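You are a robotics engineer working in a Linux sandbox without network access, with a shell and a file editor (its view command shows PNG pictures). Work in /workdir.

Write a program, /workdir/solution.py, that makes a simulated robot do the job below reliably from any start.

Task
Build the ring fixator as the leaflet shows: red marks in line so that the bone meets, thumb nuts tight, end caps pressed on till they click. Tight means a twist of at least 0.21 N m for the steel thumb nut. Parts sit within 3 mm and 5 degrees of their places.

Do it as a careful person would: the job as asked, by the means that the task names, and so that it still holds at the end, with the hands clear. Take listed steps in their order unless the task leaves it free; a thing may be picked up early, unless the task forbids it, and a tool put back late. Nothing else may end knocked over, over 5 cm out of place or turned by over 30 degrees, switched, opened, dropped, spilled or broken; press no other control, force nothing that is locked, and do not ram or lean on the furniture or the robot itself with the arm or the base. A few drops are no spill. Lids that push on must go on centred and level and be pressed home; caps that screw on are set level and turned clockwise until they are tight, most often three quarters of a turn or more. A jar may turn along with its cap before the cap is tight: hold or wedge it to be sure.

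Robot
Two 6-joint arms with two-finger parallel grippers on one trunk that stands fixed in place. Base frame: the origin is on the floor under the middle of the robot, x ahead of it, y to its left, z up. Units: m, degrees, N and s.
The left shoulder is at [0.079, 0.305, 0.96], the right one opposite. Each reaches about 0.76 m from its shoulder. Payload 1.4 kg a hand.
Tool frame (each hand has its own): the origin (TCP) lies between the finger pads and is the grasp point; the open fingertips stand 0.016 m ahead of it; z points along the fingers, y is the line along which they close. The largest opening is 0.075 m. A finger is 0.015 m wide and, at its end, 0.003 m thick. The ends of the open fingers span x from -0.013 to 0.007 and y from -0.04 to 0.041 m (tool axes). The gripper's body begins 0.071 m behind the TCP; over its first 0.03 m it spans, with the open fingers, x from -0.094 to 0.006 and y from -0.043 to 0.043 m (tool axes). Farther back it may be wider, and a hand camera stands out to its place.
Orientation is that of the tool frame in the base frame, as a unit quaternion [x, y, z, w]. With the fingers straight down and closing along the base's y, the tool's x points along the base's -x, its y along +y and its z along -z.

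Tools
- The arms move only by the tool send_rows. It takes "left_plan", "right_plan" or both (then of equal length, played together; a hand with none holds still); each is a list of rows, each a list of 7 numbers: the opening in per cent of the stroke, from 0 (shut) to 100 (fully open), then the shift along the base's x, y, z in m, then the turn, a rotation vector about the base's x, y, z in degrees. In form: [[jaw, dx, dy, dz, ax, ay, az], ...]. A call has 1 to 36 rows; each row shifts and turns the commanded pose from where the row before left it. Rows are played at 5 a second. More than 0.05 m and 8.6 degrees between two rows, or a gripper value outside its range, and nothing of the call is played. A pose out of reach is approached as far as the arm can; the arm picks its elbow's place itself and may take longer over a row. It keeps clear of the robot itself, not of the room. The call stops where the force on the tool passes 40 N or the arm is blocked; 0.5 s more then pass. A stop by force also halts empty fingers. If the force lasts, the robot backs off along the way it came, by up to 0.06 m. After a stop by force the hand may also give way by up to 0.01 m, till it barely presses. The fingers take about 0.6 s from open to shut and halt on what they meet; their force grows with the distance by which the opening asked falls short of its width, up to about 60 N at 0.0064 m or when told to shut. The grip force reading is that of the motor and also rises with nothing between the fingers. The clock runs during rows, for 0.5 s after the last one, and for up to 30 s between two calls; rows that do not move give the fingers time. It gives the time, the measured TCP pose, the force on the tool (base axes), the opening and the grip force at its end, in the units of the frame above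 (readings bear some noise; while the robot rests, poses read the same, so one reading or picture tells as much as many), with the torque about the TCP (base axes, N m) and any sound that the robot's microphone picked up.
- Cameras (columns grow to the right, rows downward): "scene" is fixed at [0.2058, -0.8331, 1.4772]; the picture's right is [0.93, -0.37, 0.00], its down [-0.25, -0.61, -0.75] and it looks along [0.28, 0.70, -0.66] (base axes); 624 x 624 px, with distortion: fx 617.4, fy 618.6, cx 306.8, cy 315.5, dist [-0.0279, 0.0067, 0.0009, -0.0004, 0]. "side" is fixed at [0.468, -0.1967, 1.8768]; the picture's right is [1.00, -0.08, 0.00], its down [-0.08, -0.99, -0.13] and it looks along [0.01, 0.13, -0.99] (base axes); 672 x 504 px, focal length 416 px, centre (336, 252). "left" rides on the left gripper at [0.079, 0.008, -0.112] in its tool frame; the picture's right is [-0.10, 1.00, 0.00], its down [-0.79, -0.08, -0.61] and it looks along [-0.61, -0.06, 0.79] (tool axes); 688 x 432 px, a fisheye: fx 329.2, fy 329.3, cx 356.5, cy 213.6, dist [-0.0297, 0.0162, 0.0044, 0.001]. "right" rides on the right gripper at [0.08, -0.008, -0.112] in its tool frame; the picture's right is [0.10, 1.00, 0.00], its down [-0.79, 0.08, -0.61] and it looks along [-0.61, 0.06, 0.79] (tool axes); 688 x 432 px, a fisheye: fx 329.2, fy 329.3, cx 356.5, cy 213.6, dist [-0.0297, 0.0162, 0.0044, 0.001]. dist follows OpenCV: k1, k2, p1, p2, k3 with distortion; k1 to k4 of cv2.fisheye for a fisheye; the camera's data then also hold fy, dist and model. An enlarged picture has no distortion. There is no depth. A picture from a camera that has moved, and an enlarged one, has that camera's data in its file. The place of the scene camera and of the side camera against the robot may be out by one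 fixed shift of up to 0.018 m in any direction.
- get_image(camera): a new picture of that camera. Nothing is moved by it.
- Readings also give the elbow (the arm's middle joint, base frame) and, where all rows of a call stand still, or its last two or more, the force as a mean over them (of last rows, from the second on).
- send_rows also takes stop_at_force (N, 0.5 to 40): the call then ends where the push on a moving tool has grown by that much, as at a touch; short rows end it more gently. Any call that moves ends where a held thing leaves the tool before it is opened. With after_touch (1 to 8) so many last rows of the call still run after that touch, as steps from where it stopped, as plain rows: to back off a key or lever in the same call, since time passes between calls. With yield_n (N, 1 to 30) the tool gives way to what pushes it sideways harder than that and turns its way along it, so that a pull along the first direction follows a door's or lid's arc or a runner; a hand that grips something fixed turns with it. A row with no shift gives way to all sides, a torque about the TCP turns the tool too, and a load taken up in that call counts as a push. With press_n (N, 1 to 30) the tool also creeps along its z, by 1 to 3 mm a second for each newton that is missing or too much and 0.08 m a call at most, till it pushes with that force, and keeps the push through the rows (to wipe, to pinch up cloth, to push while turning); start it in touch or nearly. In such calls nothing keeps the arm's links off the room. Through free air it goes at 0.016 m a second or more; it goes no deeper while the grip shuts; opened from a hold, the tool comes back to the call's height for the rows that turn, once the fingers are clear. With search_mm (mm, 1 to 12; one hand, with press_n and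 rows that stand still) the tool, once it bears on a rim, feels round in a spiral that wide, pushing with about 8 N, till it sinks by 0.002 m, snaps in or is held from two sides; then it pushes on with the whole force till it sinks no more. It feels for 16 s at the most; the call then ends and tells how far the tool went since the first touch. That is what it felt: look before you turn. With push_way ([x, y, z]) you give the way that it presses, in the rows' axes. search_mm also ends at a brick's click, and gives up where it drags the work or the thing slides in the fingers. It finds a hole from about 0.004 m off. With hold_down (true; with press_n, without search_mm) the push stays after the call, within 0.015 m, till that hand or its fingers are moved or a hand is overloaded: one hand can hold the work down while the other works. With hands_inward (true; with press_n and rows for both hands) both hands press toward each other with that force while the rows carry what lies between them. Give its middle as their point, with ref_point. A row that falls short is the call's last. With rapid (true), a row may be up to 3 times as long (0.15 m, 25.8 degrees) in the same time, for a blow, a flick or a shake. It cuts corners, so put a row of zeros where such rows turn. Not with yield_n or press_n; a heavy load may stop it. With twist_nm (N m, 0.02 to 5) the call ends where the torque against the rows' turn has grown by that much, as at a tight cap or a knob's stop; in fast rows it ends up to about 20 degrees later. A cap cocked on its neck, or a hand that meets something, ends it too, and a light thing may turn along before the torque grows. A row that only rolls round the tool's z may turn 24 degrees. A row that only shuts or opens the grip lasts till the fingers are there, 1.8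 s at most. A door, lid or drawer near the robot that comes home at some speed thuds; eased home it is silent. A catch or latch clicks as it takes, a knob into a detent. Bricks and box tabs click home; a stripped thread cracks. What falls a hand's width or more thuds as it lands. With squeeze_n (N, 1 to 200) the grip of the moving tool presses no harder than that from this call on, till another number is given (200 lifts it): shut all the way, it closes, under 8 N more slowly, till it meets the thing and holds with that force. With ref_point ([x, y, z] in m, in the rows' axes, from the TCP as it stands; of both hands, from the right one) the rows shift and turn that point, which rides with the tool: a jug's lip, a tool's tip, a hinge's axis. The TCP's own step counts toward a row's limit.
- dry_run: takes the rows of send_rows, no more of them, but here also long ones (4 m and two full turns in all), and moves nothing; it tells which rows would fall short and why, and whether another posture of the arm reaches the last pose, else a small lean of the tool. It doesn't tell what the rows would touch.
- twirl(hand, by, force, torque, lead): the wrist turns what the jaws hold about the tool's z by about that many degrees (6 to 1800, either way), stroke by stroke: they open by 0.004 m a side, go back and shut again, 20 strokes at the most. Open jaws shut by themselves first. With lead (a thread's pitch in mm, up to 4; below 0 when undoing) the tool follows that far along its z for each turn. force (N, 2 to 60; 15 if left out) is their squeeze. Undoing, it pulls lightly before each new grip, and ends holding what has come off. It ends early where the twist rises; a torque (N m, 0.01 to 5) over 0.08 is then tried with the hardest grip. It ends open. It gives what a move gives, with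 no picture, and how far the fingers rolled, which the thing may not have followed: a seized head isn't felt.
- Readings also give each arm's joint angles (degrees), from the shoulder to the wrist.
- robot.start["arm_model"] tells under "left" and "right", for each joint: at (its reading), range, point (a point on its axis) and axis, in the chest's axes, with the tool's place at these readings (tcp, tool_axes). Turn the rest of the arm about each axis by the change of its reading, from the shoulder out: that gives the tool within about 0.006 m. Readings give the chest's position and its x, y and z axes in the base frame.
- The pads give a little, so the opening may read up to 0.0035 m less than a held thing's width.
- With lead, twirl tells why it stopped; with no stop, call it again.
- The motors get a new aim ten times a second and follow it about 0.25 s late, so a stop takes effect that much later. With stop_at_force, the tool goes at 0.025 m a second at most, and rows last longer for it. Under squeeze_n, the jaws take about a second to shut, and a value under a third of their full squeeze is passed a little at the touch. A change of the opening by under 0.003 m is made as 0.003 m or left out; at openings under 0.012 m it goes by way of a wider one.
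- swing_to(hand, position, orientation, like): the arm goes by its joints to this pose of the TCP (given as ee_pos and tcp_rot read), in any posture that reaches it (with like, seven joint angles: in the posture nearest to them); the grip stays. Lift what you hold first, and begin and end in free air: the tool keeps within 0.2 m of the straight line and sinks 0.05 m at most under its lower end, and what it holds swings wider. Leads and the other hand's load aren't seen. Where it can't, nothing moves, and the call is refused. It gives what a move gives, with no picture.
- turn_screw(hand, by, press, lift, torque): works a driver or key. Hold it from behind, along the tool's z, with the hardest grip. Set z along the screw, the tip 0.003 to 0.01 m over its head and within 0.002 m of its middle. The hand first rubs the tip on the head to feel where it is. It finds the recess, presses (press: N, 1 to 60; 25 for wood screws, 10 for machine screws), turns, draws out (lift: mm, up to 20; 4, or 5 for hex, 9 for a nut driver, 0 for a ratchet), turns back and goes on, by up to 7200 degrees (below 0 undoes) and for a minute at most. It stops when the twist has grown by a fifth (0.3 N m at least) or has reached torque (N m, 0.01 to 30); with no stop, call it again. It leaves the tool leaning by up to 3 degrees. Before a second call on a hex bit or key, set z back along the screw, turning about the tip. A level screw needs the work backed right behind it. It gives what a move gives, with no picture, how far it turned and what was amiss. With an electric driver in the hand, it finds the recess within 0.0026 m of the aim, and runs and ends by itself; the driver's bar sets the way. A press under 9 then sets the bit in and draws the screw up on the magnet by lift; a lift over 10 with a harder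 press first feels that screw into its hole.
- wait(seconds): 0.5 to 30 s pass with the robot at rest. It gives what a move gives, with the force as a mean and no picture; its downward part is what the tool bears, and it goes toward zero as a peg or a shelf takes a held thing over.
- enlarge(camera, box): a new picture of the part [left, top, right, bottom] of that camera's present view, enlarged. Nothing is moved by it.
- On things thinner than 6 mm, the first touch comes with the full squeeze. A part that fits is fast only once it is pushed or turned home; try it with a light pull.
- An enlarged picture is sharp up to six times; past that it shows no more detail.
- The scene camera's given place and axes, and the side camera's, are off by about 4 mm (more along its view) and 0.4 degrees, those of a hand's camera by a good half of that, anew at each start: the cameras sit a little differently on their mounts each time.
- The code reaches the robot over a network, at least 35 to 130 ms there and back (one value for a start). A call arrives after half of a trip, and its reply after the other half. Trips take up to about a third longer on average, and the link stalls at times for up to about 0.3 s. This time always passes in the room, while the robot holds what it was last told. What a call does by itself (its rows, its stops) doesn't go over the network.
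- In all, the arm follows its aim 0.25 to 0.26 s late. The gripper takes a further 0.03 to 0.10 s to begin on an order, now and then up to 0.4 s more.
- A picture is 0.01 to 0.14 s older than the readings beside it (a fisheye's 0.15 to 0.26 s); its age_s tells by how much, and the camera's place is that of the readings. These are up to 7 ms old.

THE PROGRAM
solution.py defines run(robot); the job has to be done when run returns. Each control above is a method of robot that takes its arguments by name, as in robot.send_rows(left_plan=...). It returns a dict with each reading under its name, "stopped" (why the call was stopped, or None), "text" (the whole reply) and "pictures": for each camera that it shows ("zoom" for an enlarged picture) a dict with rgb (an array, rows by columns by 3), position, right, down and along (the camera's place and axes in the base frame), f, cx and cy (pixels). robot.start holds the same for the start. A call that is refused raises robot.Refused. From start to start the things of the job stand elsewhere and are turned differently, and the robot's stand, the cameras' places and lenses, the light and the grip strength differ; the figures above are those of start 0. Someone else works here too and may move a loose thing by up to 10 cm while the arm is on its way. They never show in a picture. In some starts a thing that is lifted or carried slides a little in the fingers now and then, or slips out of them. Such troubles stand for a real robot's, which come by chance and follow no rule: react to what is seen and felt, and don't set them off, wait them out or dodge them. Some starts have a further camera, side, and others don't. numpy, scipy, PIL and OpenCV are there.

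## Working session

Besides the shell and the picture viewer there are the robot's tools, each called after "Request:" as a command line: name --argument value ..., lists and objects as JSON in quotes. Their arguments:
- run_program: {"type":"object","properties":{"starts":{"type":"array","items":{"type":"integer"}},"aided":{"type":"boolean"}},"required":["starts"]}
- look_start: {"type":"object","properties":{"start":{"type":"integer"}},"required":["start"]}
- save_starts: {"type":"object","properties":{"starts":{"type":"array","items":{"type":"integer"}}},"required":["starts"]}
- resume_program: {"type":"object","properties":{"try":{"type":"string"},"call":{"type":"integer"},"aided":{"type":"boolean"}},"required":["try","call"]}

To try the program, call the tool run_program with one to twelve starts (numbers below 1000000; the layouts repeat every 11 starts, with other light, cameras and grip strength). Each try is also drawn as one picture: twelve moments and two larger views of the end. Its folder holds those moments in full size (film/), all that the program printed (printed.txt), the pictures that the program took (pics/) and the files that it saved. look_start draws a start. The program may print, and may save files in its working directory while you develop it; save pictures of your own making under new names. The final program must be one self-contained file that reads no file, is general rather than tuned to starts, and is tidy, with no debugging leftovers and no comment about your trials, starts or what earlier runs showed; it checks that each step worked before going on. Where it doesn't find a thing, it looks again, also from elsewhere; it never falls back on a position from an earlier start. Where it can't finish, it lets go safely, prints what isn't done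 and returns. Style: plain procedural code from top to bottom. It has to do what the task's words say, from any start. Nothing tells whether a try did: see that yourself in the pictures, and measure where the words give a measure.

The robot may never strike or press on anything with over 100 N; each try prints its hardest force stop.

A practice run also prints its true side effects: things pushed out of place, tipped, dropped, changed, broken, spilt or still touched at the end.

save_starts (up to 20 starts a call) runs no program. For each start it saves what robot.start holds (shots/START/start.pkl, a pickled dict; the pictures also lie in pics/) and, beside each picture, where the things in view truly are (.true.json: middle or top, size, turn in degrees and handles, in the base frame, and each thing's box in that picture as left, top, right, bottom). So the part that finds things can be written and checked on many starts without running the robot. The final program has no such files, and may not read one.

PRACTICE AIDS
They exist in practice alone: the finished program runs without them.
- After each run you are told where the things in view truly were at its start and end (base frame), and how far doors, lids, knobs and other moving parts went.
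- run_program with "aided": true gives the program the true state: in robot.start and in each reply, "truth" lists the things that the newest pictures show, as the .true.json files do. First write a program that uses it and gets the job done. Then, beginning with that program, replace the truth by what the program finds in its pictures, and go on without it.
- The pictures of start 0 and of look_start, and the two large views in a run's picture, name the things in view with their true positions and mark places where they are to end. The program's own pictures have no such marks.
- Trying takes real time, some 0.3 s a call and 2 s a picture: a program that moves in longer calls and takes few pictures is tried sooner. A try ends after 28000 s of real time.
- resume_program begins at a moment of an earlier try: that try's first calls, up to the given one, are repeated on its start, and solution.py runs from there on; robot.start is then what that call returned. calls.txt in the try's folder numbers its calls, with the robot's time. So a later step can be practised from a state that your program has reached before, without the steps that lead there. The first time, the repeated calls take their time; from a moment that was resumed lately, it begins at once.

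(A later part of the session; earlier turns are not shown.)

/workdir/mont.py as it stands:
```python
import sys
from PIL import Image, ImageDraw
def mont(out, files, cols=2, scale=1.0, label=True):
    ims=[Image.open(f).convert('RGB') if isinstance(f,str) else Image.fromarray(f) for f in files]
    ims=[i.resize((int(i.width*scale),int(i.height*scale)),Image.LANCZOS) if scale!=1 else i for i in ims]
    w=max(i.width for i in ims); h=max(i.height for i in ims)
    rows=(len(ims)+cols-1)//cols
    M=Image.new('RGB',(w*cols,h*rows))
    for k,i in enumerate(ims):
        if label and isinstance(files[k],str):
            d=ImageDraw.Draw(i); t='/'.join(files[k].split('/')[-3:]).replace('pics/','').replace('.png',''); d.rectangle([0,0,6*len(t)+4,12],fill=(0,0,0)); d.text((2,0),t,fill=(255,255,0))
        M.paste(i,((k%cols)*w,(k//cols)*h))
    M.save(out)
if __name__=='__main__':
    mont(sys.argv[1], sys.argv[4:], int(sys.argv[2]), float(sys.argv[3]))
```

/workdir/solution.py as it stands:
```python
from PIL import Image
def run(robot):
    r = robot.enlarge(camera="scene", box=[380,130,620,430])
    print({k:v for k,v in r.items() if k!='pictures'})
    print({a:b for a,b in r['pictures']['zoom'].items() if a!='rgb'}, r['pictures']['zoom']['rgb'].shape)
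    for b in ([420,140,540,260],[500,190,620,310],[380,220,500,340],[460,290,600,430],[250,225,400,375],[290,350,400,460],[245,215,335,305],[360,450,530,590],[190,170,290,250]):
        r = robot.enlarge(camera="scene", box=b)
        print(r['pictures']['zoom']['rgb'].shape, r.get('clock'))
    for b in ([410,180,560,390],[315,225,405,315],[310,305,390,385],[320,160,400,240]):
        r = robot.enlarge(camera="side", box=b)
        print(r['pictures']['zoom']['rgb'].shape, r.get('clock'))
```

View /workdir/tmp/a.png

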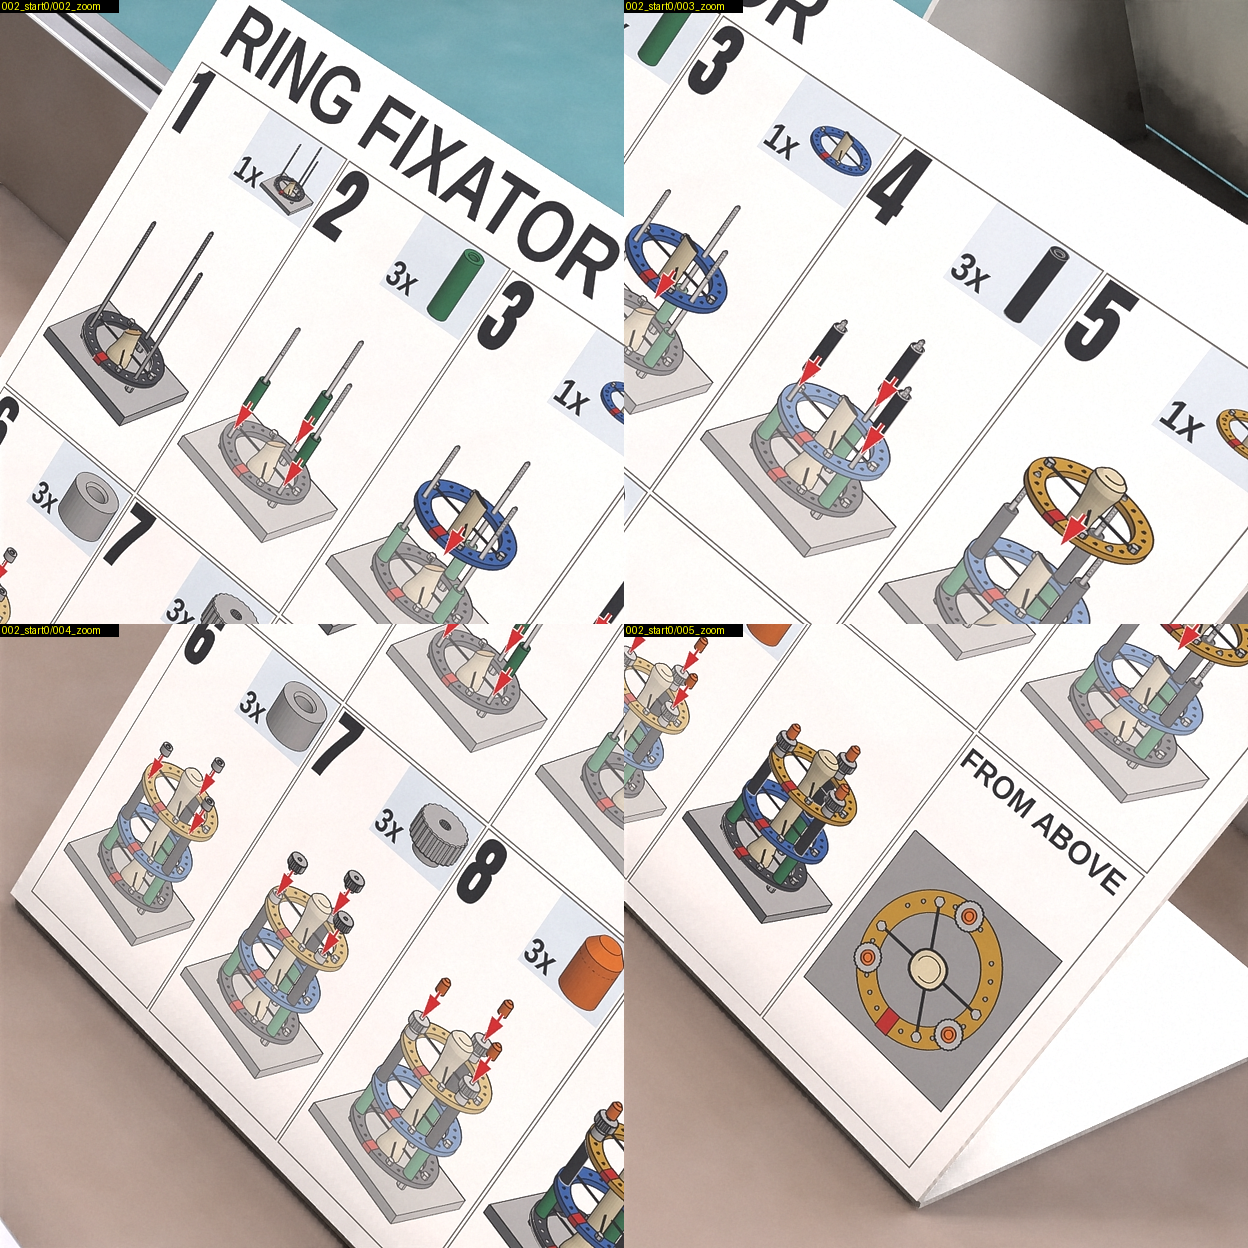

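View /workdir/tmp/b.png

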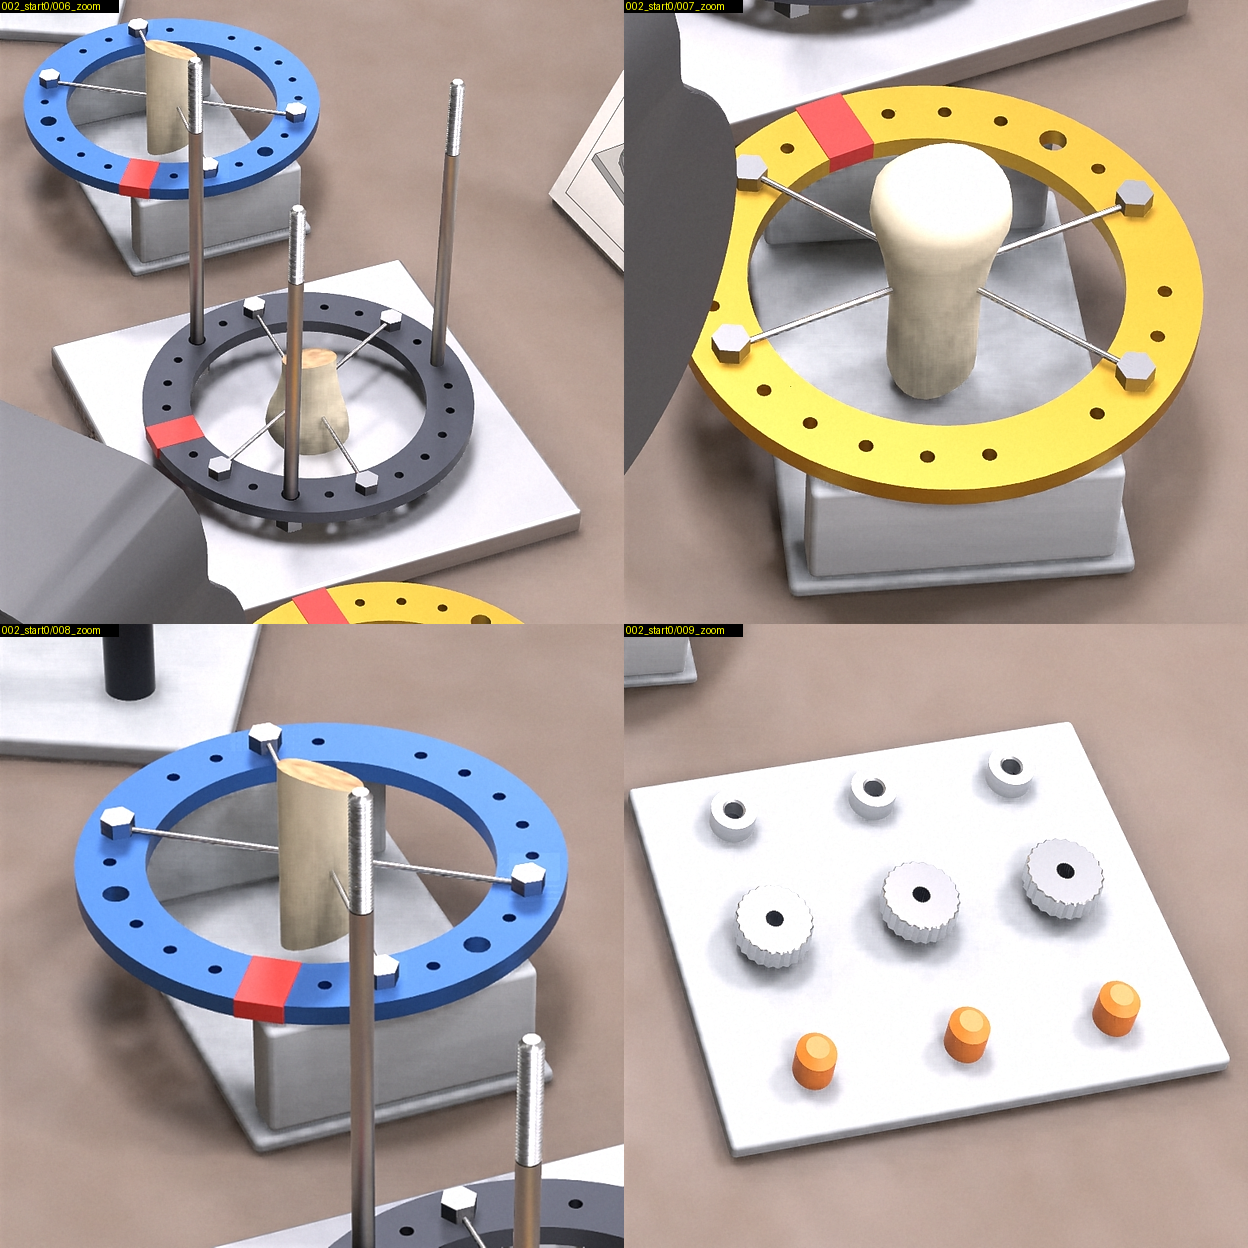

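View /workdir/tmp/c.png

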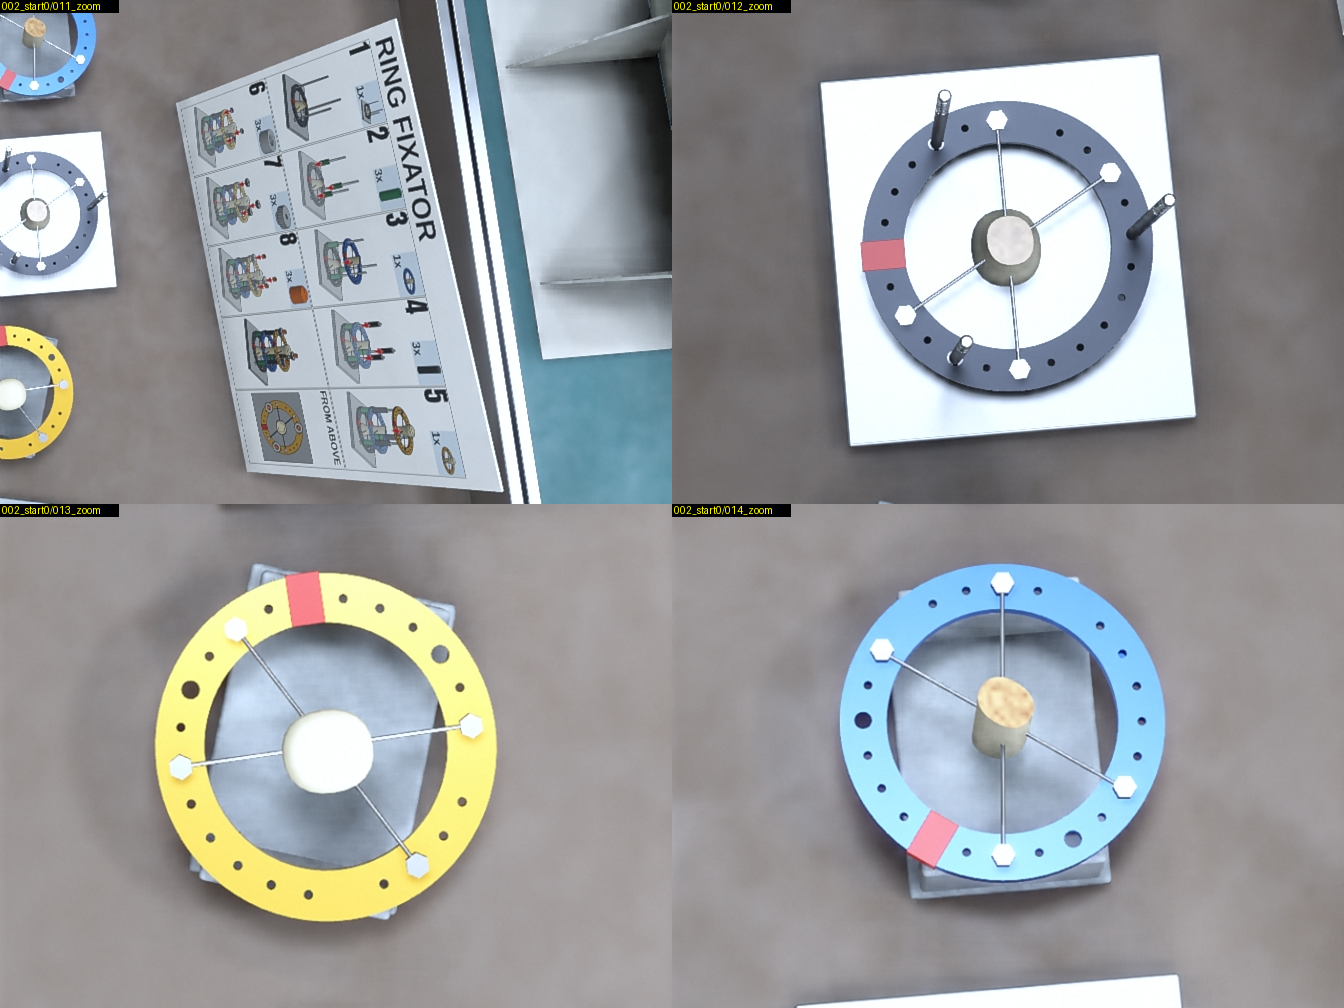

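```bash
cd /workdir; python3 mont.py tmp/a.png 3 0.8 shots/{0,1,2,3,4,5}/pics/000_scene.png; python3 mont.py tmp/b.png 3 0.8 shots/{6,7,8,9,10}/pics/000_scene.png; python3 mont.py tmp/c.png 4 0.6 shots/{0,1,2,3,4,5,6,7,8,9,10}/pics/000_side.png
python3 - << 'EOF'
import json,pickle,numpy as np
for s in range(11):
    d=pickle.load(open(f'shots/{s}/start.pkl','rb'))
    print('==',s,d['left_ee_pos'],d['right_ee_pos'],d['chest position'],d['chest axes'][0], d['pictures']['scene']['position'], d['pictures']['scene']['along'], d['pictures']['scene']['f'], d['pictures']['left']['f'])
    T={}
    for c in ['scene','side','left','right']:
        for t in json.load(open(f'shots/{s}/pics/000_{c}.true.json'))['things']:
            T[(t['name'],tuple(t['centre']))]=t
    for k in sorted(T):
        t=T[k]
        if 'fix' in t['name']: print('  ',t['name'],t['centre'],t['size'],t['yaw'],t['foot_top_z'])
    for n in sorted(set(k[0] for k in T if 'fix' not in k[0])):
        l=[T[k] for k in sorted(T) if k[0]==n]
        print('  ',n,[t['centre'][:2] for t in l],l[0]['size'],l[0]['foot_top_z'])
EOF
```

```text
== 0 [0.3077, 0.3763, 0.959] [0.1855, -0.5275, 1.0276] [0.0001, 0.0, 0.96] [1.0, -0.0004, 0.0] [ 0.2058 -0.8331  1.4772] [ 0.281   0.6981 -0.6585] 617.4 329.2
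   blue fixator ring [0.548, 0.1, 0.788] [0.14, 0.139, 0.063] -35.0 [0.757, 0.82]
   fixator base [0.533, -0.1, 0.826] [0.18, 0.17, 0.173] -90.0 [0.74, 0.913]
   gold fixator ring [0.484, -0.293, 0.786] [0.14, 0.139, 0.074] -177.0 [0.749, 0.823]
   end cap [[0.468, -0.533], [0.522, -0.544]] [0.014, 0.014, 0.016] [0.748, 0.764]
   long spacer [[0.448, 0.313], [0.496, 0.287], [0.545, 0.261]] [0.016, 0.016, 0.055] [0.748, 0.803]
   short spacer [[0.473, 0.361], [0.522, 0.335], [0.57, 0.31]] [0.016, 0.016, 0.04] [0.748, 0.788]
   steel collar [[0.488, -0.435], [0.542, -0.446], [0.596, -0.457]] [0.017, 0.017, 0.009] [0.748, 0.757]
   steel thumb nut [[0.478, -0.484], [0.532, -0.495]] [0.028, 0.028, 0.015] [0.748, 0.763]
== 1 [0.2745, 0.575, 0.9611] [0.267, -0.0513, 0.9615] [0.0, 0.0, 0.9601] [1.0, -0.0004, 0.0] [ 0.2401 -0.6708  1.3076] [ 0.1869  0.8298 -0.5258] 649.5 329.2
   blue fixator ring [0.449, 0.4, 0.788] [0.14, 0.139, 0.063] -35.0 [0.757, 0.82]
   fixator base [0.433, 0.2, 0.826] [0.18, 0.17, 0.173] -90.0 [0.74, 0.913]
   gold fixator ring [0.555, -0.011, 0.786] [0.14, 0.139, 0.074] -161.0 [0.749, 0.823]
   end cap [[0.283, -0.245], [0.337, -0.244]] [0.014, 0.014, 0.016] [0.748, 0.764]
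   long spacer [[0.472, 0.578], [0.527, 0.574], [0.582, 0.57]] [0.016, 0.016, 0.055] [0.748, 0.803]
   short spacer [[0.476, 0.632], [0.531, 0.628], [0.586, 0.624]] [0.016, 0.016, 0.04] [0.748, 0.788]
   steel collar [[0.281, -0.145], [0.336, -0.144], [0.391, -0.143]] [0.017, 0.017, 0.009] [0.748, 0.757]
   steel thumb nut [[0.282, -0.195], [0.337, -0.194]] [0.028, 0.028, 0.015] [0.748, 0.763]
== 2 [0.301, 0.3935, 0.9592] [0.2449, -0.5957, 0.9625] [-0.0, 0.0002, 0.9599] [1.0, -0.0004, 0.0] [0.194  0.8399 1.8655] [ 0.2104 -0.6297 -0.7478] 819.0 329.2
   blue fixator ring [0.62, 0.159, 0.788] [0.14, 0.139, 0.063] -11.0 [0.757, 0.82]
   fixator base [0.578, -0.054, 0.826] [0.18, 0.17, 0.173] -90.0 [0.74, 0.913]
   gold fixator ring [0.487, -0.275, 0.786] [0.14, 0.139, 0.074] -178.0 [0.749, 0.823]
   end cap [[0.501, -0.498], [0.556, -0.502]] [0.014, 0.014, 0.016] [0.748, 0.764]
   long spacer [[0.495, 0.304], [0.541, 0.335], [0.586, 0.366]] [0.016, 0.016, 0.055] [0.748, 0.803]
   short spacer [[0.464, 0.35], [0.51, 0.38], [0.556, 0.411]] [0.016, 0.016, 0.04] [0.748, 0.788]
   steel collar [[0.509, -0.398], [0.564, -0.402], [0.619, -0.407]] [0.017, 0.017, 0.009] [0.748, 0.757]
   steel thumb nut [[0.505, -0.448], [0.56, -0.452]] [0.028, 0.028, 0.015] [0.748, 0.763]
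== 3 [0.2988, 0.4053, 0.9832] [0.213, -0.5142, 0.9614] [-0.0, 0.0001, 0.9601] [1.0, -0.0004, 0.0] [ 0.3225 -0.8665  1.4027] [ 0.1861  0.7791 -0.5987] 638.9 329.2
   blue fixator ring [0.601, 0.207, 0.788] [0.14, 0.139, 0.063] -17.0 [0.757, 0.82]
   fixator base [0.533, 0.0, 0.826] [0.18, 0.17, 0.173] -90.0 [0.74, 0.913]
   gold fixator ring [0.578, -0.231, 0.786] [0.14, 0.139, 0.074] -172.0 [0.749, 0.823]
   end cap [[0.473, -0.48], [0.528, -0.475]] [0.014, 0.014, 0.016] [0.748, 0.764]
   long spacer [[0.418, 0.349], [0.471, 0.363], [0.524, 0.378]] [0.016, 0.016, 0.055] [0.748, 0.803]
   short spacer [[0.404, 0.402], [0.457, 0.416], [0.51, 0.431]] [0.016, 0.016, 0.04] [0.748, 0.788]
   steel collar [[0.463, -0.381], [0.518, -0.375], [0.573, -0.37]] [0.017, 0.017, 0.009] [0.748, 0.757]
   steel thumb nut [[0.468, -0.43], [0.523, -0.425]] [0.028, 0.028, 0.015] [0.748, 0.763]
== 4 [0.3013, 0.3989, 0.9992] [0.3535, -0.2451, 0.9614] [-0.0, -0.0001, 0.9599] [1.0, -0.0004, 0.0] [ 0.2241 -0.8135  1.3932] [ 0.2359  0.7254 -0.6466] 707.7 329.2
   blue fixator ring [0.657, 0.206, 0.788] [0.14, 0.139, 0.063] -5.0 [0.757, 0.82]
   fixator base [0.533, 0.0, 0.826] [0.18, 0.17, 0.173] -90.0 [0.74, 0.913]
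   gold fixator ring [0.652, -0.21, 0.786] [0.14, 0.139, 0.074] -166.0 [0.749, 0.823]
   end cap [[0.411, -0.47], [0.466, -0.466]] [0.014, 0.014, 0.016] [0.748, 0.764]
   long spacer [[0.37, 0.297], [0.421, 0.277], [0.473, 0.257]] [0.016, 0.016, 0.055] [0.748, 0.803]
   short spacer [[0.389, 0.348], [0.441, 0.328], [0.492, 0.309]] [0.016, 0.016, 0.04] [0.748, 0.788]
   steel collar [[0.405, -0.37], [0.459, -0.367], [0.514, -0.363]] [0.017, 0.017, 0.009] [0.748, 0.757]
   steel thumb nut [[0.408, -0.42], [0.463, -0.416]] [0.028, 0.028, 0.015] [0.748, 0.763]
== 5 [0.2932, 0.4125, 0.9602] [0.2207, -0.5106, 0.9921] [-0.0, 0.0, 0.9601] [1.0, -0.0004, 0.0] [0.1865 0.8846 1.8729] [ 0.1976 -0.6269 -0.7536] 817.5 329.2
   blue fixator ring [0.548, 0.2, 0.788] [0.14, 0.139, 0.063] -35.0 [0.757, 0.82]
   fixator base [0.55, -0.004, 0.826] [0.18, 0.17, 0.173] -88.0 [0.74, 0.913]
   gold fixator ring [0.508, -0.207, 0.786] [0.14, 0.139, 0.074] -160.0 [0.749, 0.823]
   end cap [[0.447, -0.456], [0.502, -0.459]] [0.014, 0.014, 0.016] [0.748, 0.764]
   long spacer [[0.485, 0.394], [0.538, 0.379], [0.591, 0.365]] [0.016, 0.016, 0.055] [0.748, 0.803]
   short spacer [[0.5, 0.447], [0.553, 0.432], [0.606, 0.418]] [0.016, 0.016, 0.04] [0.748, 0.788]
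   steel collar [[0.451, -0.356], [0.506, -0.359], [0.561, -0.361]] [0.017, 0.017, 0.009] [0.748, 0.757]
   steel thumb nut [[0.449, -0.406], [0.504, -0.409]] [0.028, 0.028, 0.015] [0.748, 0.763]
== 6 [0.2194, 0.5085, 0.9603] [0.3217, -0.0888, 0.9613] [0.0001, -0.0002, 0.9601] [1.0, -0.0004, 0.0] [-0.1226 -0.9493  1.147 ] [ 0.4317  0.874  -0.223 ] 819.0 329.2
   blue fixator ring [0.504, 0.447, 0.788] [0.14, 0.139, 0.063] -9.0 [0.757, 0.82]
   fixator base [0.483, 0.25, 0.826] [0.18, 0.17, 0.173] -90.0 [0.74, 0.913]
   gold fixator ring [0.525, 0.068, 0.786] [0.14, 0.139, 0.074] -176.0 [0.749, 0.823]
   end cap [[0.361, -0.185], [0.408, -0.215]] [0.014, 0.014, 0.016] [0.748, 0.764]
   long spacer [[0.512, 0.584], [0.566, 0.593], [0.621, 0.602]] [0.016, 0.016, 0.055] [0.748, 0.803]
   short spacer [[0.503, 0.638], [0.557, 0.647], [0.612, 0.656]] [0.016, 0.016, 0.04] [0.748, 0.788]
   steel collar [[0.414, -0.101], [0.461, -0.13], [0.508, -0.159]] [0.017, 0.017, 0.009] [0.748, 0.757]
   steel thumb nut [[0.388, -0.143], [0.435, -0.172]] [0.028, 0.028, 0.015] [0.748, 0.763]
== 7 [0.3016, 0.3947, 0.9607] [0.2032, -0.5229, 0.9614] [-0.0001, 0.0, 0.96] [1.0, -0.0004, 0.0] [ 0.8362 -0.7573  1.4314] [-0.4877  0.5821 -0.6506] 535.5 329.2
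   blue fixator ring [0.531, 0.146, 0.788] [0.14, 0.139, 0.063] -6.0 [0.757, 0.82]
   fixator base [0.483, -0.05, 0.826] [0.18, 0.17, 0.173] -90.0 [0.74, 0.913]
   gold fixator ring [0.464, -0.254, 0.786] [0.14, 0.139, 0.074] -178.0 [0.749, 0.823]
   end cap [[0.517, -0.502], [0.571, -0.493]] [0.014, 0.014, 0.016] [0.748, 0.764]
   long spacer [[0.471, 0.331], [0.525, 0.324], [0.58, 0.316]] [0.016, 0.016, 0.055] [0.748, 0.803]
   short spacer [[0.478, 0.386], [0.533, 0.378], [0.587, 0.371]] [0.016, 0.016, 0.04] [0.748, 0.788]
   steel collar [[0.501, -0.403], [0.555, -0.394], [0.61, -0.386]] [0.017, 0.017, 0.009] [0.748, 0.757]
   steel thumb nut [[0.509, -0.452], [0.563, -0.444]] [0.028, 0.028, 0.015] [0.748, 0.763]
== 8 [0.2717, 0.4546, 1.0004] [0.253, -0.4739, 0.9611] [0.0001, 0.0, 0.9599] [1.0, -0.0004, 0.0] [ 0.394  -0.7578  1.5048] [ 0.1004  0.7492 -0.6547] 630.6 329.2
   blue fixator ring [0.548, 0.3, 0.788] [0.14, 0.139, 0.063] -35.0 [0.757, 0.82]
   fixator base [0.533, 0.1, 0.826] [0.18, 0.17, 0.173] -90.0 [0.74, 0.913]
   gold fixator ring [0.593, -0.094, 0.786] [0.14, 0.139, 0.074] -165.0 [0.749, 0.823]
   end cap [[0.427, -0.333], [0.478, -0.352]] [0.014, 0.014, 0.016] [0.748, 0.764]
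   long spacer [[0.507, 0.459], [0.562, 0.454], [0.617, 0.45]] [0.016, 0.016, 0.055] [0.748, 0.803]
   short spacer [[0.511, 0.513], [0.566, 0.509], [0.621, 0.505]] [0.016, 0.016, 0.04] [0.748, 0.788]
   steel collar [[0.463, -0.239], [0.514, -0.259], [0.566, -0.279]] [0.017, 0.017, 0.009] [0.748, 0.757]
   steel thumb nut [[0.445, -0.286], [0.496, -0.306]] [0.028, 0.028, 0.015] [0.748, 0.763]
== 9 [0.2968, 0.4124, 0.961] [0.2173, -0.5083, 0.9879] [0.0001, -0.0, 0.9601] [1.0, -0.0004, 0.0] [-0.0839 -1.1255  2.1266] [ 0.3007  0.6248 -0.7205] 819.0 329.2
   blue fixator ring [0.548, 0.2, 0.788] [0.14, 0.139, 0.063] -35.0 [0.757, 0.82]
   fixator base [0.533, 0.0, 0.826] [0.18, 0.17, 0.173] -90.0 [0.74, 0.913]
   gold fixator ring [0.529, -0.235, 0.786] [0.14, 0.139, 0.074] -165.0 [0.749, 0.823]
   end cap [[0.509, -0.477], [0.564, -0.47]] [0.014, 0.014, 0.016] [0.748, 0.764]
   long spacer [[0.46, 0.368], [0.514, 0.365], [0.569, 0.362]] [0.016, 0.016, 0.055] [0.748, 0.803]
   short spacer [[0.463, 0.423], [0.517, 0.42], [0.572, 0.417]] [0.016, 0.016, 0.04] [0.748, 0.788]
   steel collar [[0.498, -0.377], [0.552, -0.371], [0.607, -0.364]] [0.017, 0.017, 0.009] [0.748, 0.757]
   steel thumb nut [[0.503, -0.427], [0.558, -0.42]] [0.028, 0.028, 0.015] [0.748, 0.763]
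== 10 [0.2333, 0.4975, 0.9606] [0.2871, -0.4287, 0.9608] [0.0, 0.0, 0.96] [1.0, 0.0, 0.0] [ 0.2604 -0.5652  1.6342] [ 0.1827  0.6644 -0.7247] 652.4 329.2
   blue fixator ring [0.445, 0.397, 0.788] [0.14, 0.139, 0.063] -70.0 [0.757, 0.82]
   fixator base [0.533, 0.2, 0.826] [0.18, 0.17, 0.173] -90.0 [0.74, 0.913]
   gold fixator ring [0.522, 0.012, 0.786] [0.14, 0.139, 0.074] -169.0 [0.749, 0.823]
   end cap [[0.472, -0.251], [0.527, -0.244]] [0.014, 0.014, 0.016] [0.748, 0.764]
   long spacer [[0.424, 0.578], [0.478, 0.583], [0.533, 0.588]] [0.016, 0.016, 0.055] [0.748, 0.803]
   short spacer [[0.419, 0.633], [0.474, 0.638], [0.529, 0.643]] [0.016, 0.016, 0.04] [0.748, 0.788]
   steel collar [[0.46, -0.151], [0.515, -0.145], [0.569, -0.138]] [0.017, 0.017, 0.009] [0.748, 0.757]
   steel thumb nut [[0.466, -0.201], [0.521, -0.194]] [0.028, 0.028, 0.015] [0.748, 0.763]
```

View /workdir/tmp/a.png

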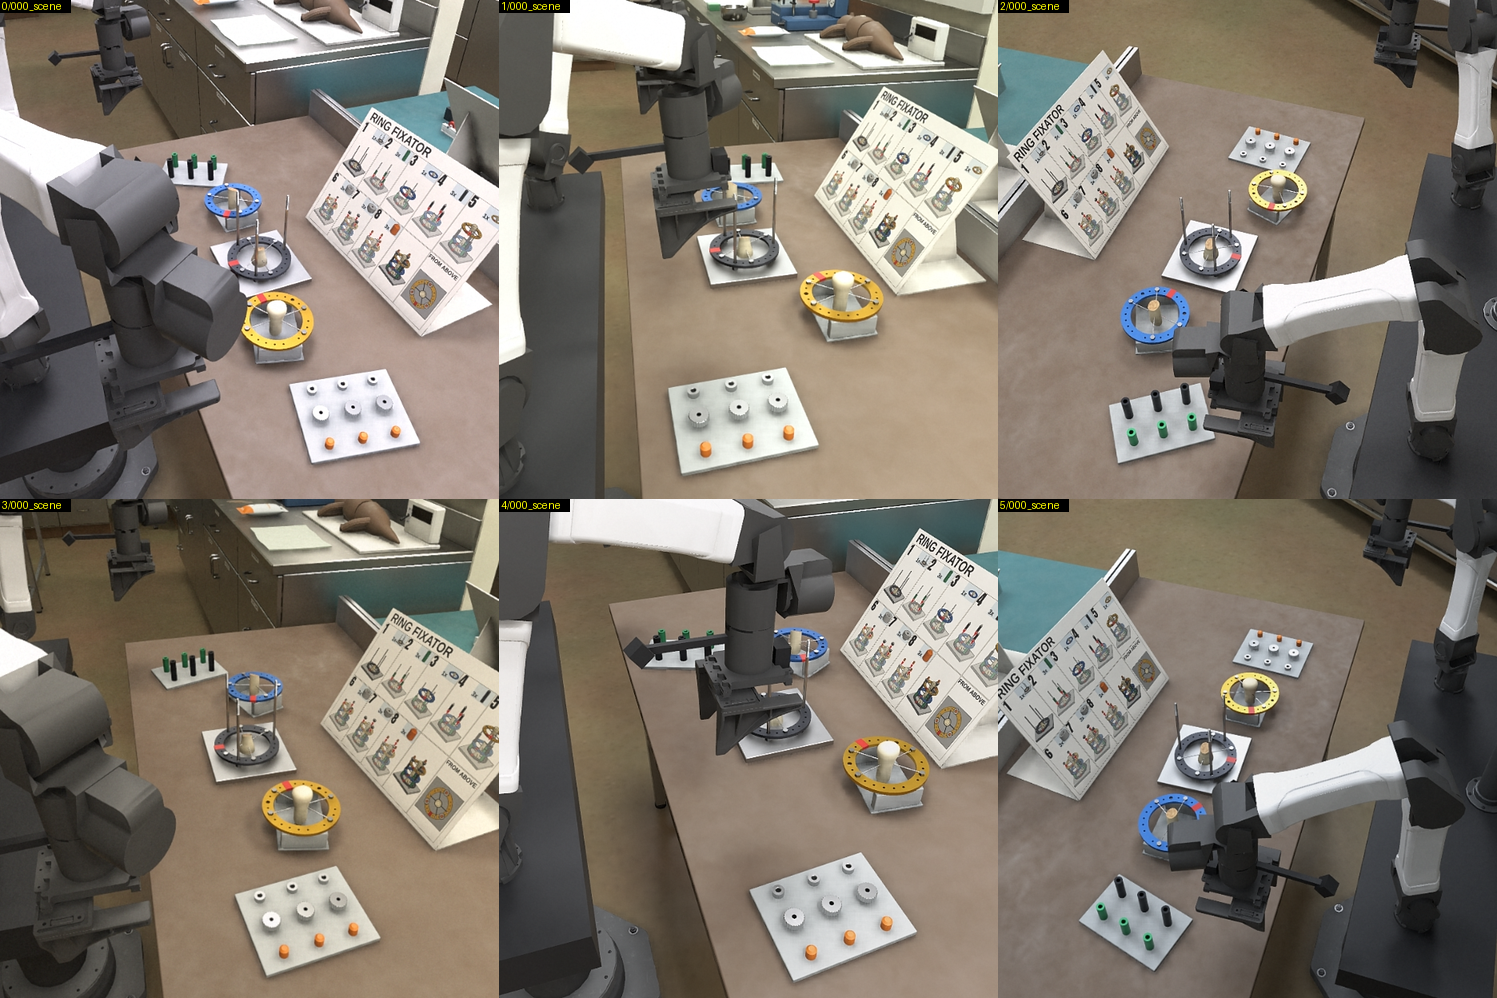

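View /workdir/tmp/b.png

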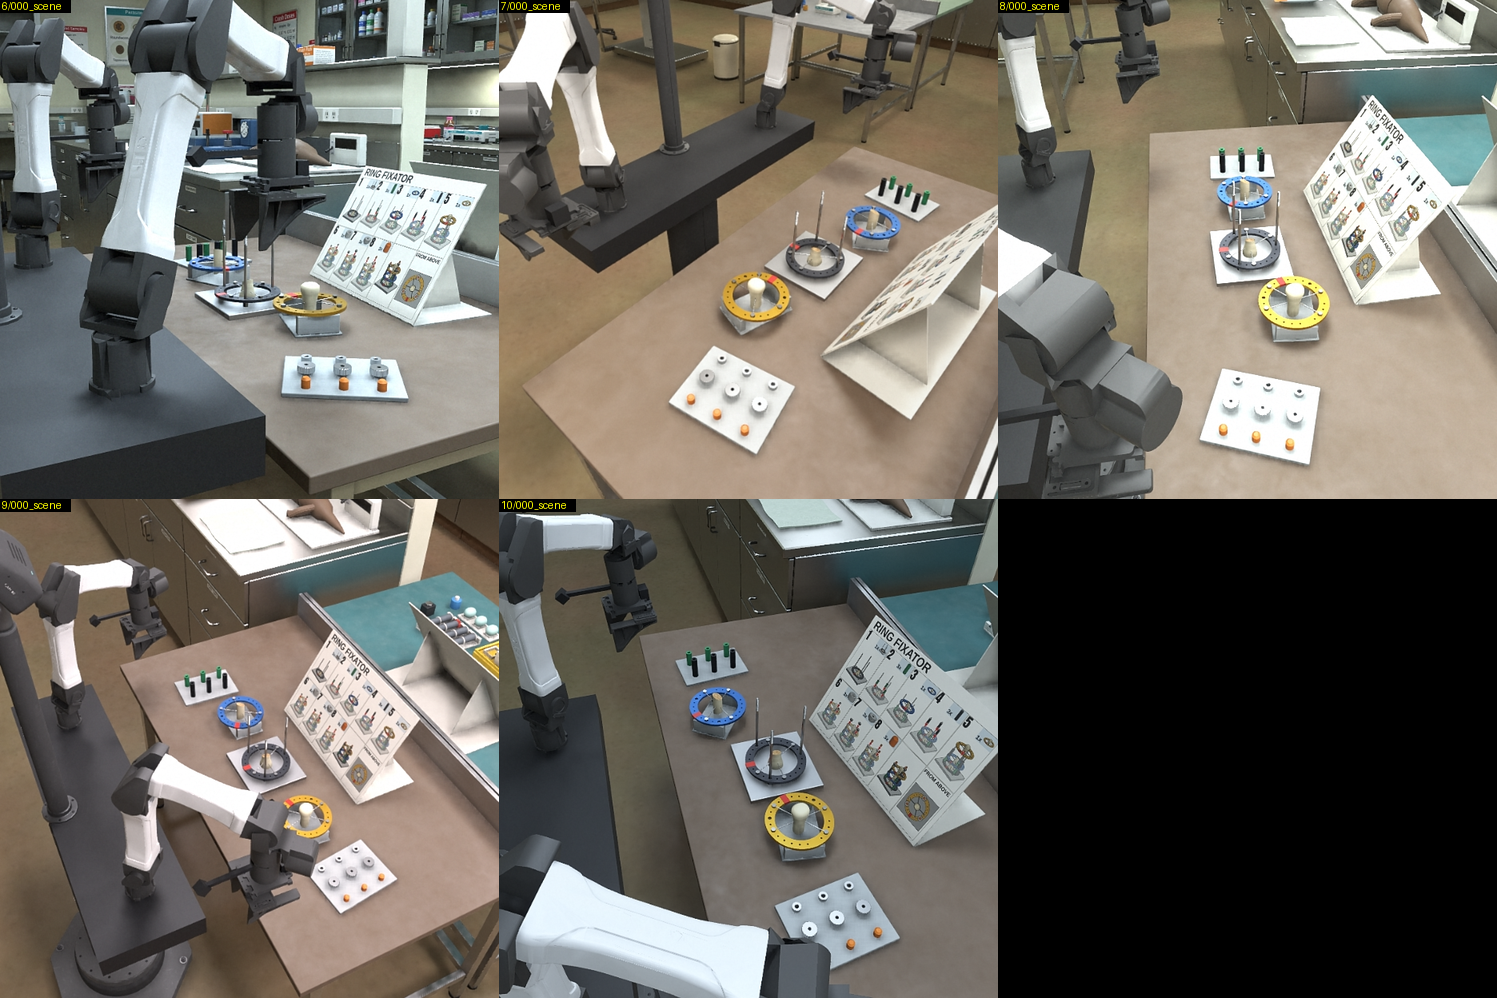

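```bash
cd /workdir; cat > kin.py << 'EOF'
import numpy as np, cv2, time, pickle
from scipy.spatial.transform import Rotation as Rot

J6 = [0, 1, 3, 4, 5, 6]
def rotv(v):
    return cv2.Rodrigues(np.asarray(v, float))[0]
def logr(R):
    return Rot.from_matrix(R).as_rotvec()
def unit(v):
    v = np.asarray(v, float); return v / np.linalg.norm(v)
def pose(R, p):
    T = np.eye(4); T[:3, :3] = R; T[:3, 3] = p; return T
def inv(T):
    return pose(T[:3, :3].T, -T[:3, :3].T @ T[:3, 3])
def ortho(R):
    u, _, v = np.linalg.svd(R); return u @ v
def make_arm(start, hand):
    m = start['arm_model'][hand]
    C = ortho(np.array(start['chest axes'], float).T); c = np.array(start['chest position'], float)
    return dict(hand=hand, q0=np.radians(np.array(m['at'], float)[J6]),
                lim=np.radians(np.array(m['range'], float)[J6]),
                pts=np.array(m['point'], float)[J6] @ C.T + c,
                axs=np.array([unit(C @ a) for a in np.array(m['axis'], float)[J6]]),
                T0=pose(ortho(C @ np.array(m['tool_axes'], float).T), C @ np.array(m['tcp']) + c))
def fk(arm, q, full=False):
    R = np.eye(3); p = np.zeros(3); P = []; A = []
    for i in range(6):
        P.append(R @ arm['pts'][i] + p); A.append(R @ arm['axs'][i])
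        Ri = rotv(arm['axs'][i] * (q[i] - arm['q0'][i]))
        p = R @ (arm['pts'][i] - Ri @ arm['pts'][i]) + p; R = R @ Ri
    T = pose(R, p) @ arm['T0']
    if not full: return T
    P = np.array(P); A = np.array(A)
    return T, np.vstack([np.cross(A, T[:3, 3] - P).T, A.T]), P
def ik(arm, T, q):
    q = np.array(q, float)
    for _ in range(60):
        F, J, _ = fk(arm, q, True)
        e = np.r_[T[:3, 3] - F[:3, 3], 0.2 * logr(T[:3, :3] @ F[:3, :3].T)]
        if np.linalg.norm(e) < 2e-6: break
        J[3:] *= 0.2
        d = np.linalg.solve(J.T @ J + 1e-5 * np.eye(6), J.T @ e)
        q = np.clip(q + d / max(1, np.abs(d).max() / 0.3), arm['lim'][:, 0], arm['lim'][:, 1])
        q[2] = max(q[2], np.radians(16))
    return q, np.linalg.norm(e)
def tool_rot(yaw, tilt):
    """yaw: heading of the hand, tilt: fingers swung from straight down toward the heading (degrees)"""
    return rotv([0, 0, np.radians(yaw)]) @ rotv([0, -np.radians(tilt), 0]) @ np.diag([-1., 1, -1])
def read_pose(r, hand):
    return pose(Rot.from_quat(r[hand + '_tcp_rot']).as_matrix(), r[hand + '_ee_pos'])
def read_q(r, hand):
    return np.radians(np.array(r[hand + '_joint angles'], float)[J6])
EOF
cat > e1.py << 'EOF'
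def run(robot):
    import os
    print(os.getcwd(), os.listdir('.'))
    S = robot.start
    arm = make_arm(S, 'left'); h='left'
    cmd = read_pose(S, h); q = read_q(S, h)
    log=[]
    def go(T, n=None, hold=0, **kw):
        nonlocal cmd, q
        d = T[:3,3]-cmd[:3,3]; w = np.degrees(logr(T[:3,:3]@cmd[:3,:3].T))
        if n is None: n = int(max(1, np.ceil(np.linalg.norm(d)/0.025), np.ceil(np.linalg.norm(w)/6)))
        rows = [[100]+list(d/n)+list(w/n)]*n + [[100,0,0,0,0,0,0]]*hold
        t0=time.time()
        r = robot.send_rows(left_plan=[[float(x) for x in a] for a in rows], **kw)
        cmd = T.copy(); q,e = ik(arm, T, q)
        M = read_pose(r,h); qm,_ = ik(arm, M, q)
        print('t %.1f real %.1f'%(r['clock'],time.time()-t0), 'err mm', np.round((M[:3,3]-T[:3,3])*1000,1), 'q-qcmd', np.round(np.degrees(qm-q),2), 'qread-qm', np.round(np.degrees(read_q(r,h)-qm),2), 'F', r['left_force'], r['stopped'], list(r['pictures']))
        log.append((T,{k:v for k,v in r.items() if k!='pictures'}))
        return r
    T0 = pose(tool_rot(-35,50), [0.46,0.02,1.0])
    r = go(T0); print(r['text'])
    go(T0,1); go(T0,5)
    for ax in range(3):
        for k in list(range(1,7))+list(range(5,-7,-1))+list(range(-5,1)):
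            T=T0.copy(); T[ax,3]+=k*0.002
            go(T,1)
    r=robot.wait(seconds=10); print(r['text'])
    t0=time.time(); r=robot.get_image(camera='left'); print(time.time()-t0, r['text'])
    t0=time.time(); r=robot.enlarge(camera='left',box=[290,150,405,222]); print(time.time()-t0, r['text'], {a:b for a,b in r['pictures']['zoom'].items() if a!='rgb'})
    print(robot.dry_run(left_plan=[[100,0.4,0,0,0,0,0]])['text'])
    pickle.dump(log,open('log.pkl','wb'))
EOF
cat kin.py e1.py > solution.py
```

```text
(no output)
```

Request:
run_program --starts '[0]'

```text
start 0: the program ran to its end; ended at 72 s after 79 calls; force stops 0; side effects: none; picture: runs/003_start0/film.png
truly, at the start (base frame, m): fixator base middle [0.533, -0.1, 0.826], turned -90.0 degrees; blue fixator ring middle [0.548, 0.1, 0.788], turned -35.0 degrees; gold fixator ring middle [0.484, -0.293, 0.786], turned -177.0 degrees; long spacer middle [0.448, 0.313, 0.775], turned -118.0 degrees; short spacer middle [0.473, 0.361, 0.768], turned -118.0 degrees; steel collar middle [0.488, -0.435, 0.752], turned -102.0 degrees; long spacer middle [0.496, 0.287, 0.775], turned -118.0 degrees; short spacer middle [0.522, 0.335, 0.768], turned -118.0 degrees; steel collar middle [0.542, -0.446, 0.752], turned -102.0 degrees; long spacer middle [0.545, 0.261, 0.775], turned -118.0 degrees; short spacer middle [0.57, 0.31, 0.768], turned -118.0 degrees; steel collar middle [0.596, -0.457, 0.752], turned -102.0 degrees; steel thumb nut middle [0.478, -0.484, 0.755], turned -102.0 degrees; end cap middle [0.468, -0.533, 0.756], turned -102.0 degrees; steel thumb nut middle [0.532, -0.495, 0.755], turned -102.0 degrees; end cap middle [0.522, -0.544, 0.756], turned -102.0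 degrees
truly, at the end (base frame, m): fixator base middle [0.533, -0.1, 0.826], turned -90.0 degrees; blue fixator ring middle [0.548, 0.1, 0.788], turned -35.0 degrees; gold fixator ring middle [0.484, -0.293, 0.786], turned -177.0 degrees; long spacer middle [0.448, 0.313, 0.775], turned -118.0 degrees; short spacer middle [0.473, 0.361, 0.768], turned -118.0 degrees; steel collar middle [0.488, -0.435, 0.752], turned -102.0 degrees; long spacer middle [0.496, 0.287, 0.775], turned -118.0 degrees; short spacer middle [0.522, 0.335, 0.768], turned -118.0 degrees; steel collar middle [0.542, -0.446, 0.752], turned -102.0 degrees; long spacer middle [0.545, 0.261, 0.775], turned -118.0 degrees; short spacer middle [0.57, 0.31, 0.768], turned -118.0 degrees; steel collar middle [0.596, -0.457, 0.752], turned -102.0 degrees; steel thumb nut middle [0.478, -0.484, 0.755], turned -102.0 degrees; end cap middle [0.468, -0.533, 0.756], turned -102.0 degrees; steel thumb nut middle [0.532, -0.495, 0.755], turned -102.0 degrees; end cap middle [0.522, -0.544, 0.756], turned -102.0 degrees
eal 0.4 err mm [-0.7 -0.5  2.6] q-qcmd [ 0.2  -0.45  0.27 -0.31  0.38  0.27] qread-qm [-0.09  0.06 -0.25  0.18 -0.09 -0.08] F [0.6, -0.7, 1.1] None []
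t 56.8 real 0.4 err mm [-0.6 -0.3  3.8] q-qcmd [ 0.17 -0.49  0.05 -0.04  0.36  0.25] qread-qm [ 0.04  0.04 -0.11  0.16 -0.07 -0.06] F [-0.8, 0.6, 0.7] None []
t 57.6 real 0.5 err mm [-0.4 -0.1  1.4] q-qcmd [ 0.16 -0.29  0.24 -0.26  0.44  0.25] qread-qm [-0.05  0.01 -0.03 -0.07 -0.14 -0.05] F [-1.6, 0.4, -0.2] None []
t 58.3 real 0.5 err mm [-0.8 -1.6  1.4] q-qcmd [ 0.31 -0.21  0.16 -0.31  0.34  0.16] qread-qm [ 0.   -0.01  0.13 -0.16 -0.05  0.03] F [2.2, -0.2, 0.2] None []
t 59.1 real 0.5 err mm [-0.7 -0.3 -0.2] q-qcmd [ 0.19 -0.2   0.42 -0.42  0.38  0.18] qread-qm [ 0.02  0.04  0.05 -0.1  -0.09  0.01] F [-0.2, 0.4, -1.3] None []
t 59.9 real 0.5 err mm [-1.  -0.3 -0.9] q-qcmd [ 0.2  -0.18  0.49 -0.41  0.36  0.2 ] qread-qm [ 0.01  0.07 -0.03 -0.05 -0.06 -0.01] F [-0.3, 0.2, -0.6] None []
t 60.6 real 0.7 err mm [ 0.  -0.7  0.2] q-qcmd [ 0.14 -0.13  0.32 -0.52  0.28  0.19] qread-qm [-0.03  0.08 -0.17  0.11  0.02  0.01] F [-0.8, -0.5, -0.7] None []
t 61.4 real 0.5 err mm [-0.3 -0.2 -1.4] q-qcmd [ 0.13 -0.03  0.38 -0.41  0.32  0.19] qread-qm [-0.02  0.03  0.06 -0.14 -0.02  0.  ] F [0.2, -0.2, 0.0] None []
clock: 71.9
left_ee_pos: [0.4596, 0.0194, 0.9987]
left_tcp_rot: [0.271, 0.864, -0.126, 0.405]
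left_force: [0.5, 0.5, -0.5]
left_mean force: [-0.05, 0.02, -0.17]
left_torque: [0.03, -0.05, 0.0]
left_opening: 0.0749
left_grip_force: 0.1
left_joint angles: [35.1, 13.5, 0.0, 97.1, 19.2, 90.3, 0.2]
left_elbow: [0.1269, 0.2529, 1.217]
right_ee_pos: [0.1855, -0.5275, 1.0276]
right_tcp_rot: [0.001, 1.0, -0.006, -0.003]
right_force: [0.6, 0.5, -0.1]
right_mean force: [-0.01, 0.01, 0.08]
right_torque: [0.01, 0.03, -0.01]
right_opening: 0.0749
right_grip_force: 0.0
right_joint angles: [-52.9, 3.0, 0.0, 90.6, 86.0, 90.6, -52.8]
right_elbow: [0.0811, -0.327, 1.224]
chest position: [0.0001, 0.0, 0.96]
chest axes: [[1.0, 0.0, 0.0], [0.0, 1.0, 0.0], [0.0, 0.0, 1.0]]
1.4016835689544678 taken
0.9357850551605225 5.83 times; it has an f, cx and cy of its own {'position': array([0.3518, 0.1049, 1.0102]), 'right': array([0.6198, 0.7811, 0.0752]), 'down': array([-0.0164, -0.0828,  0.9964]), 'along': array([ 0.7846, -0.6189, -0.0385]), 'f': 1920.1, 'cx': 398.8, 'cy': 509.8, 'age_s': 0.224}
left hand would fall short: row 1 (row 1: the arm is stretched; short by 0.227 m and 0.0 degrees; no clear posture reaches the last pose from here)
```

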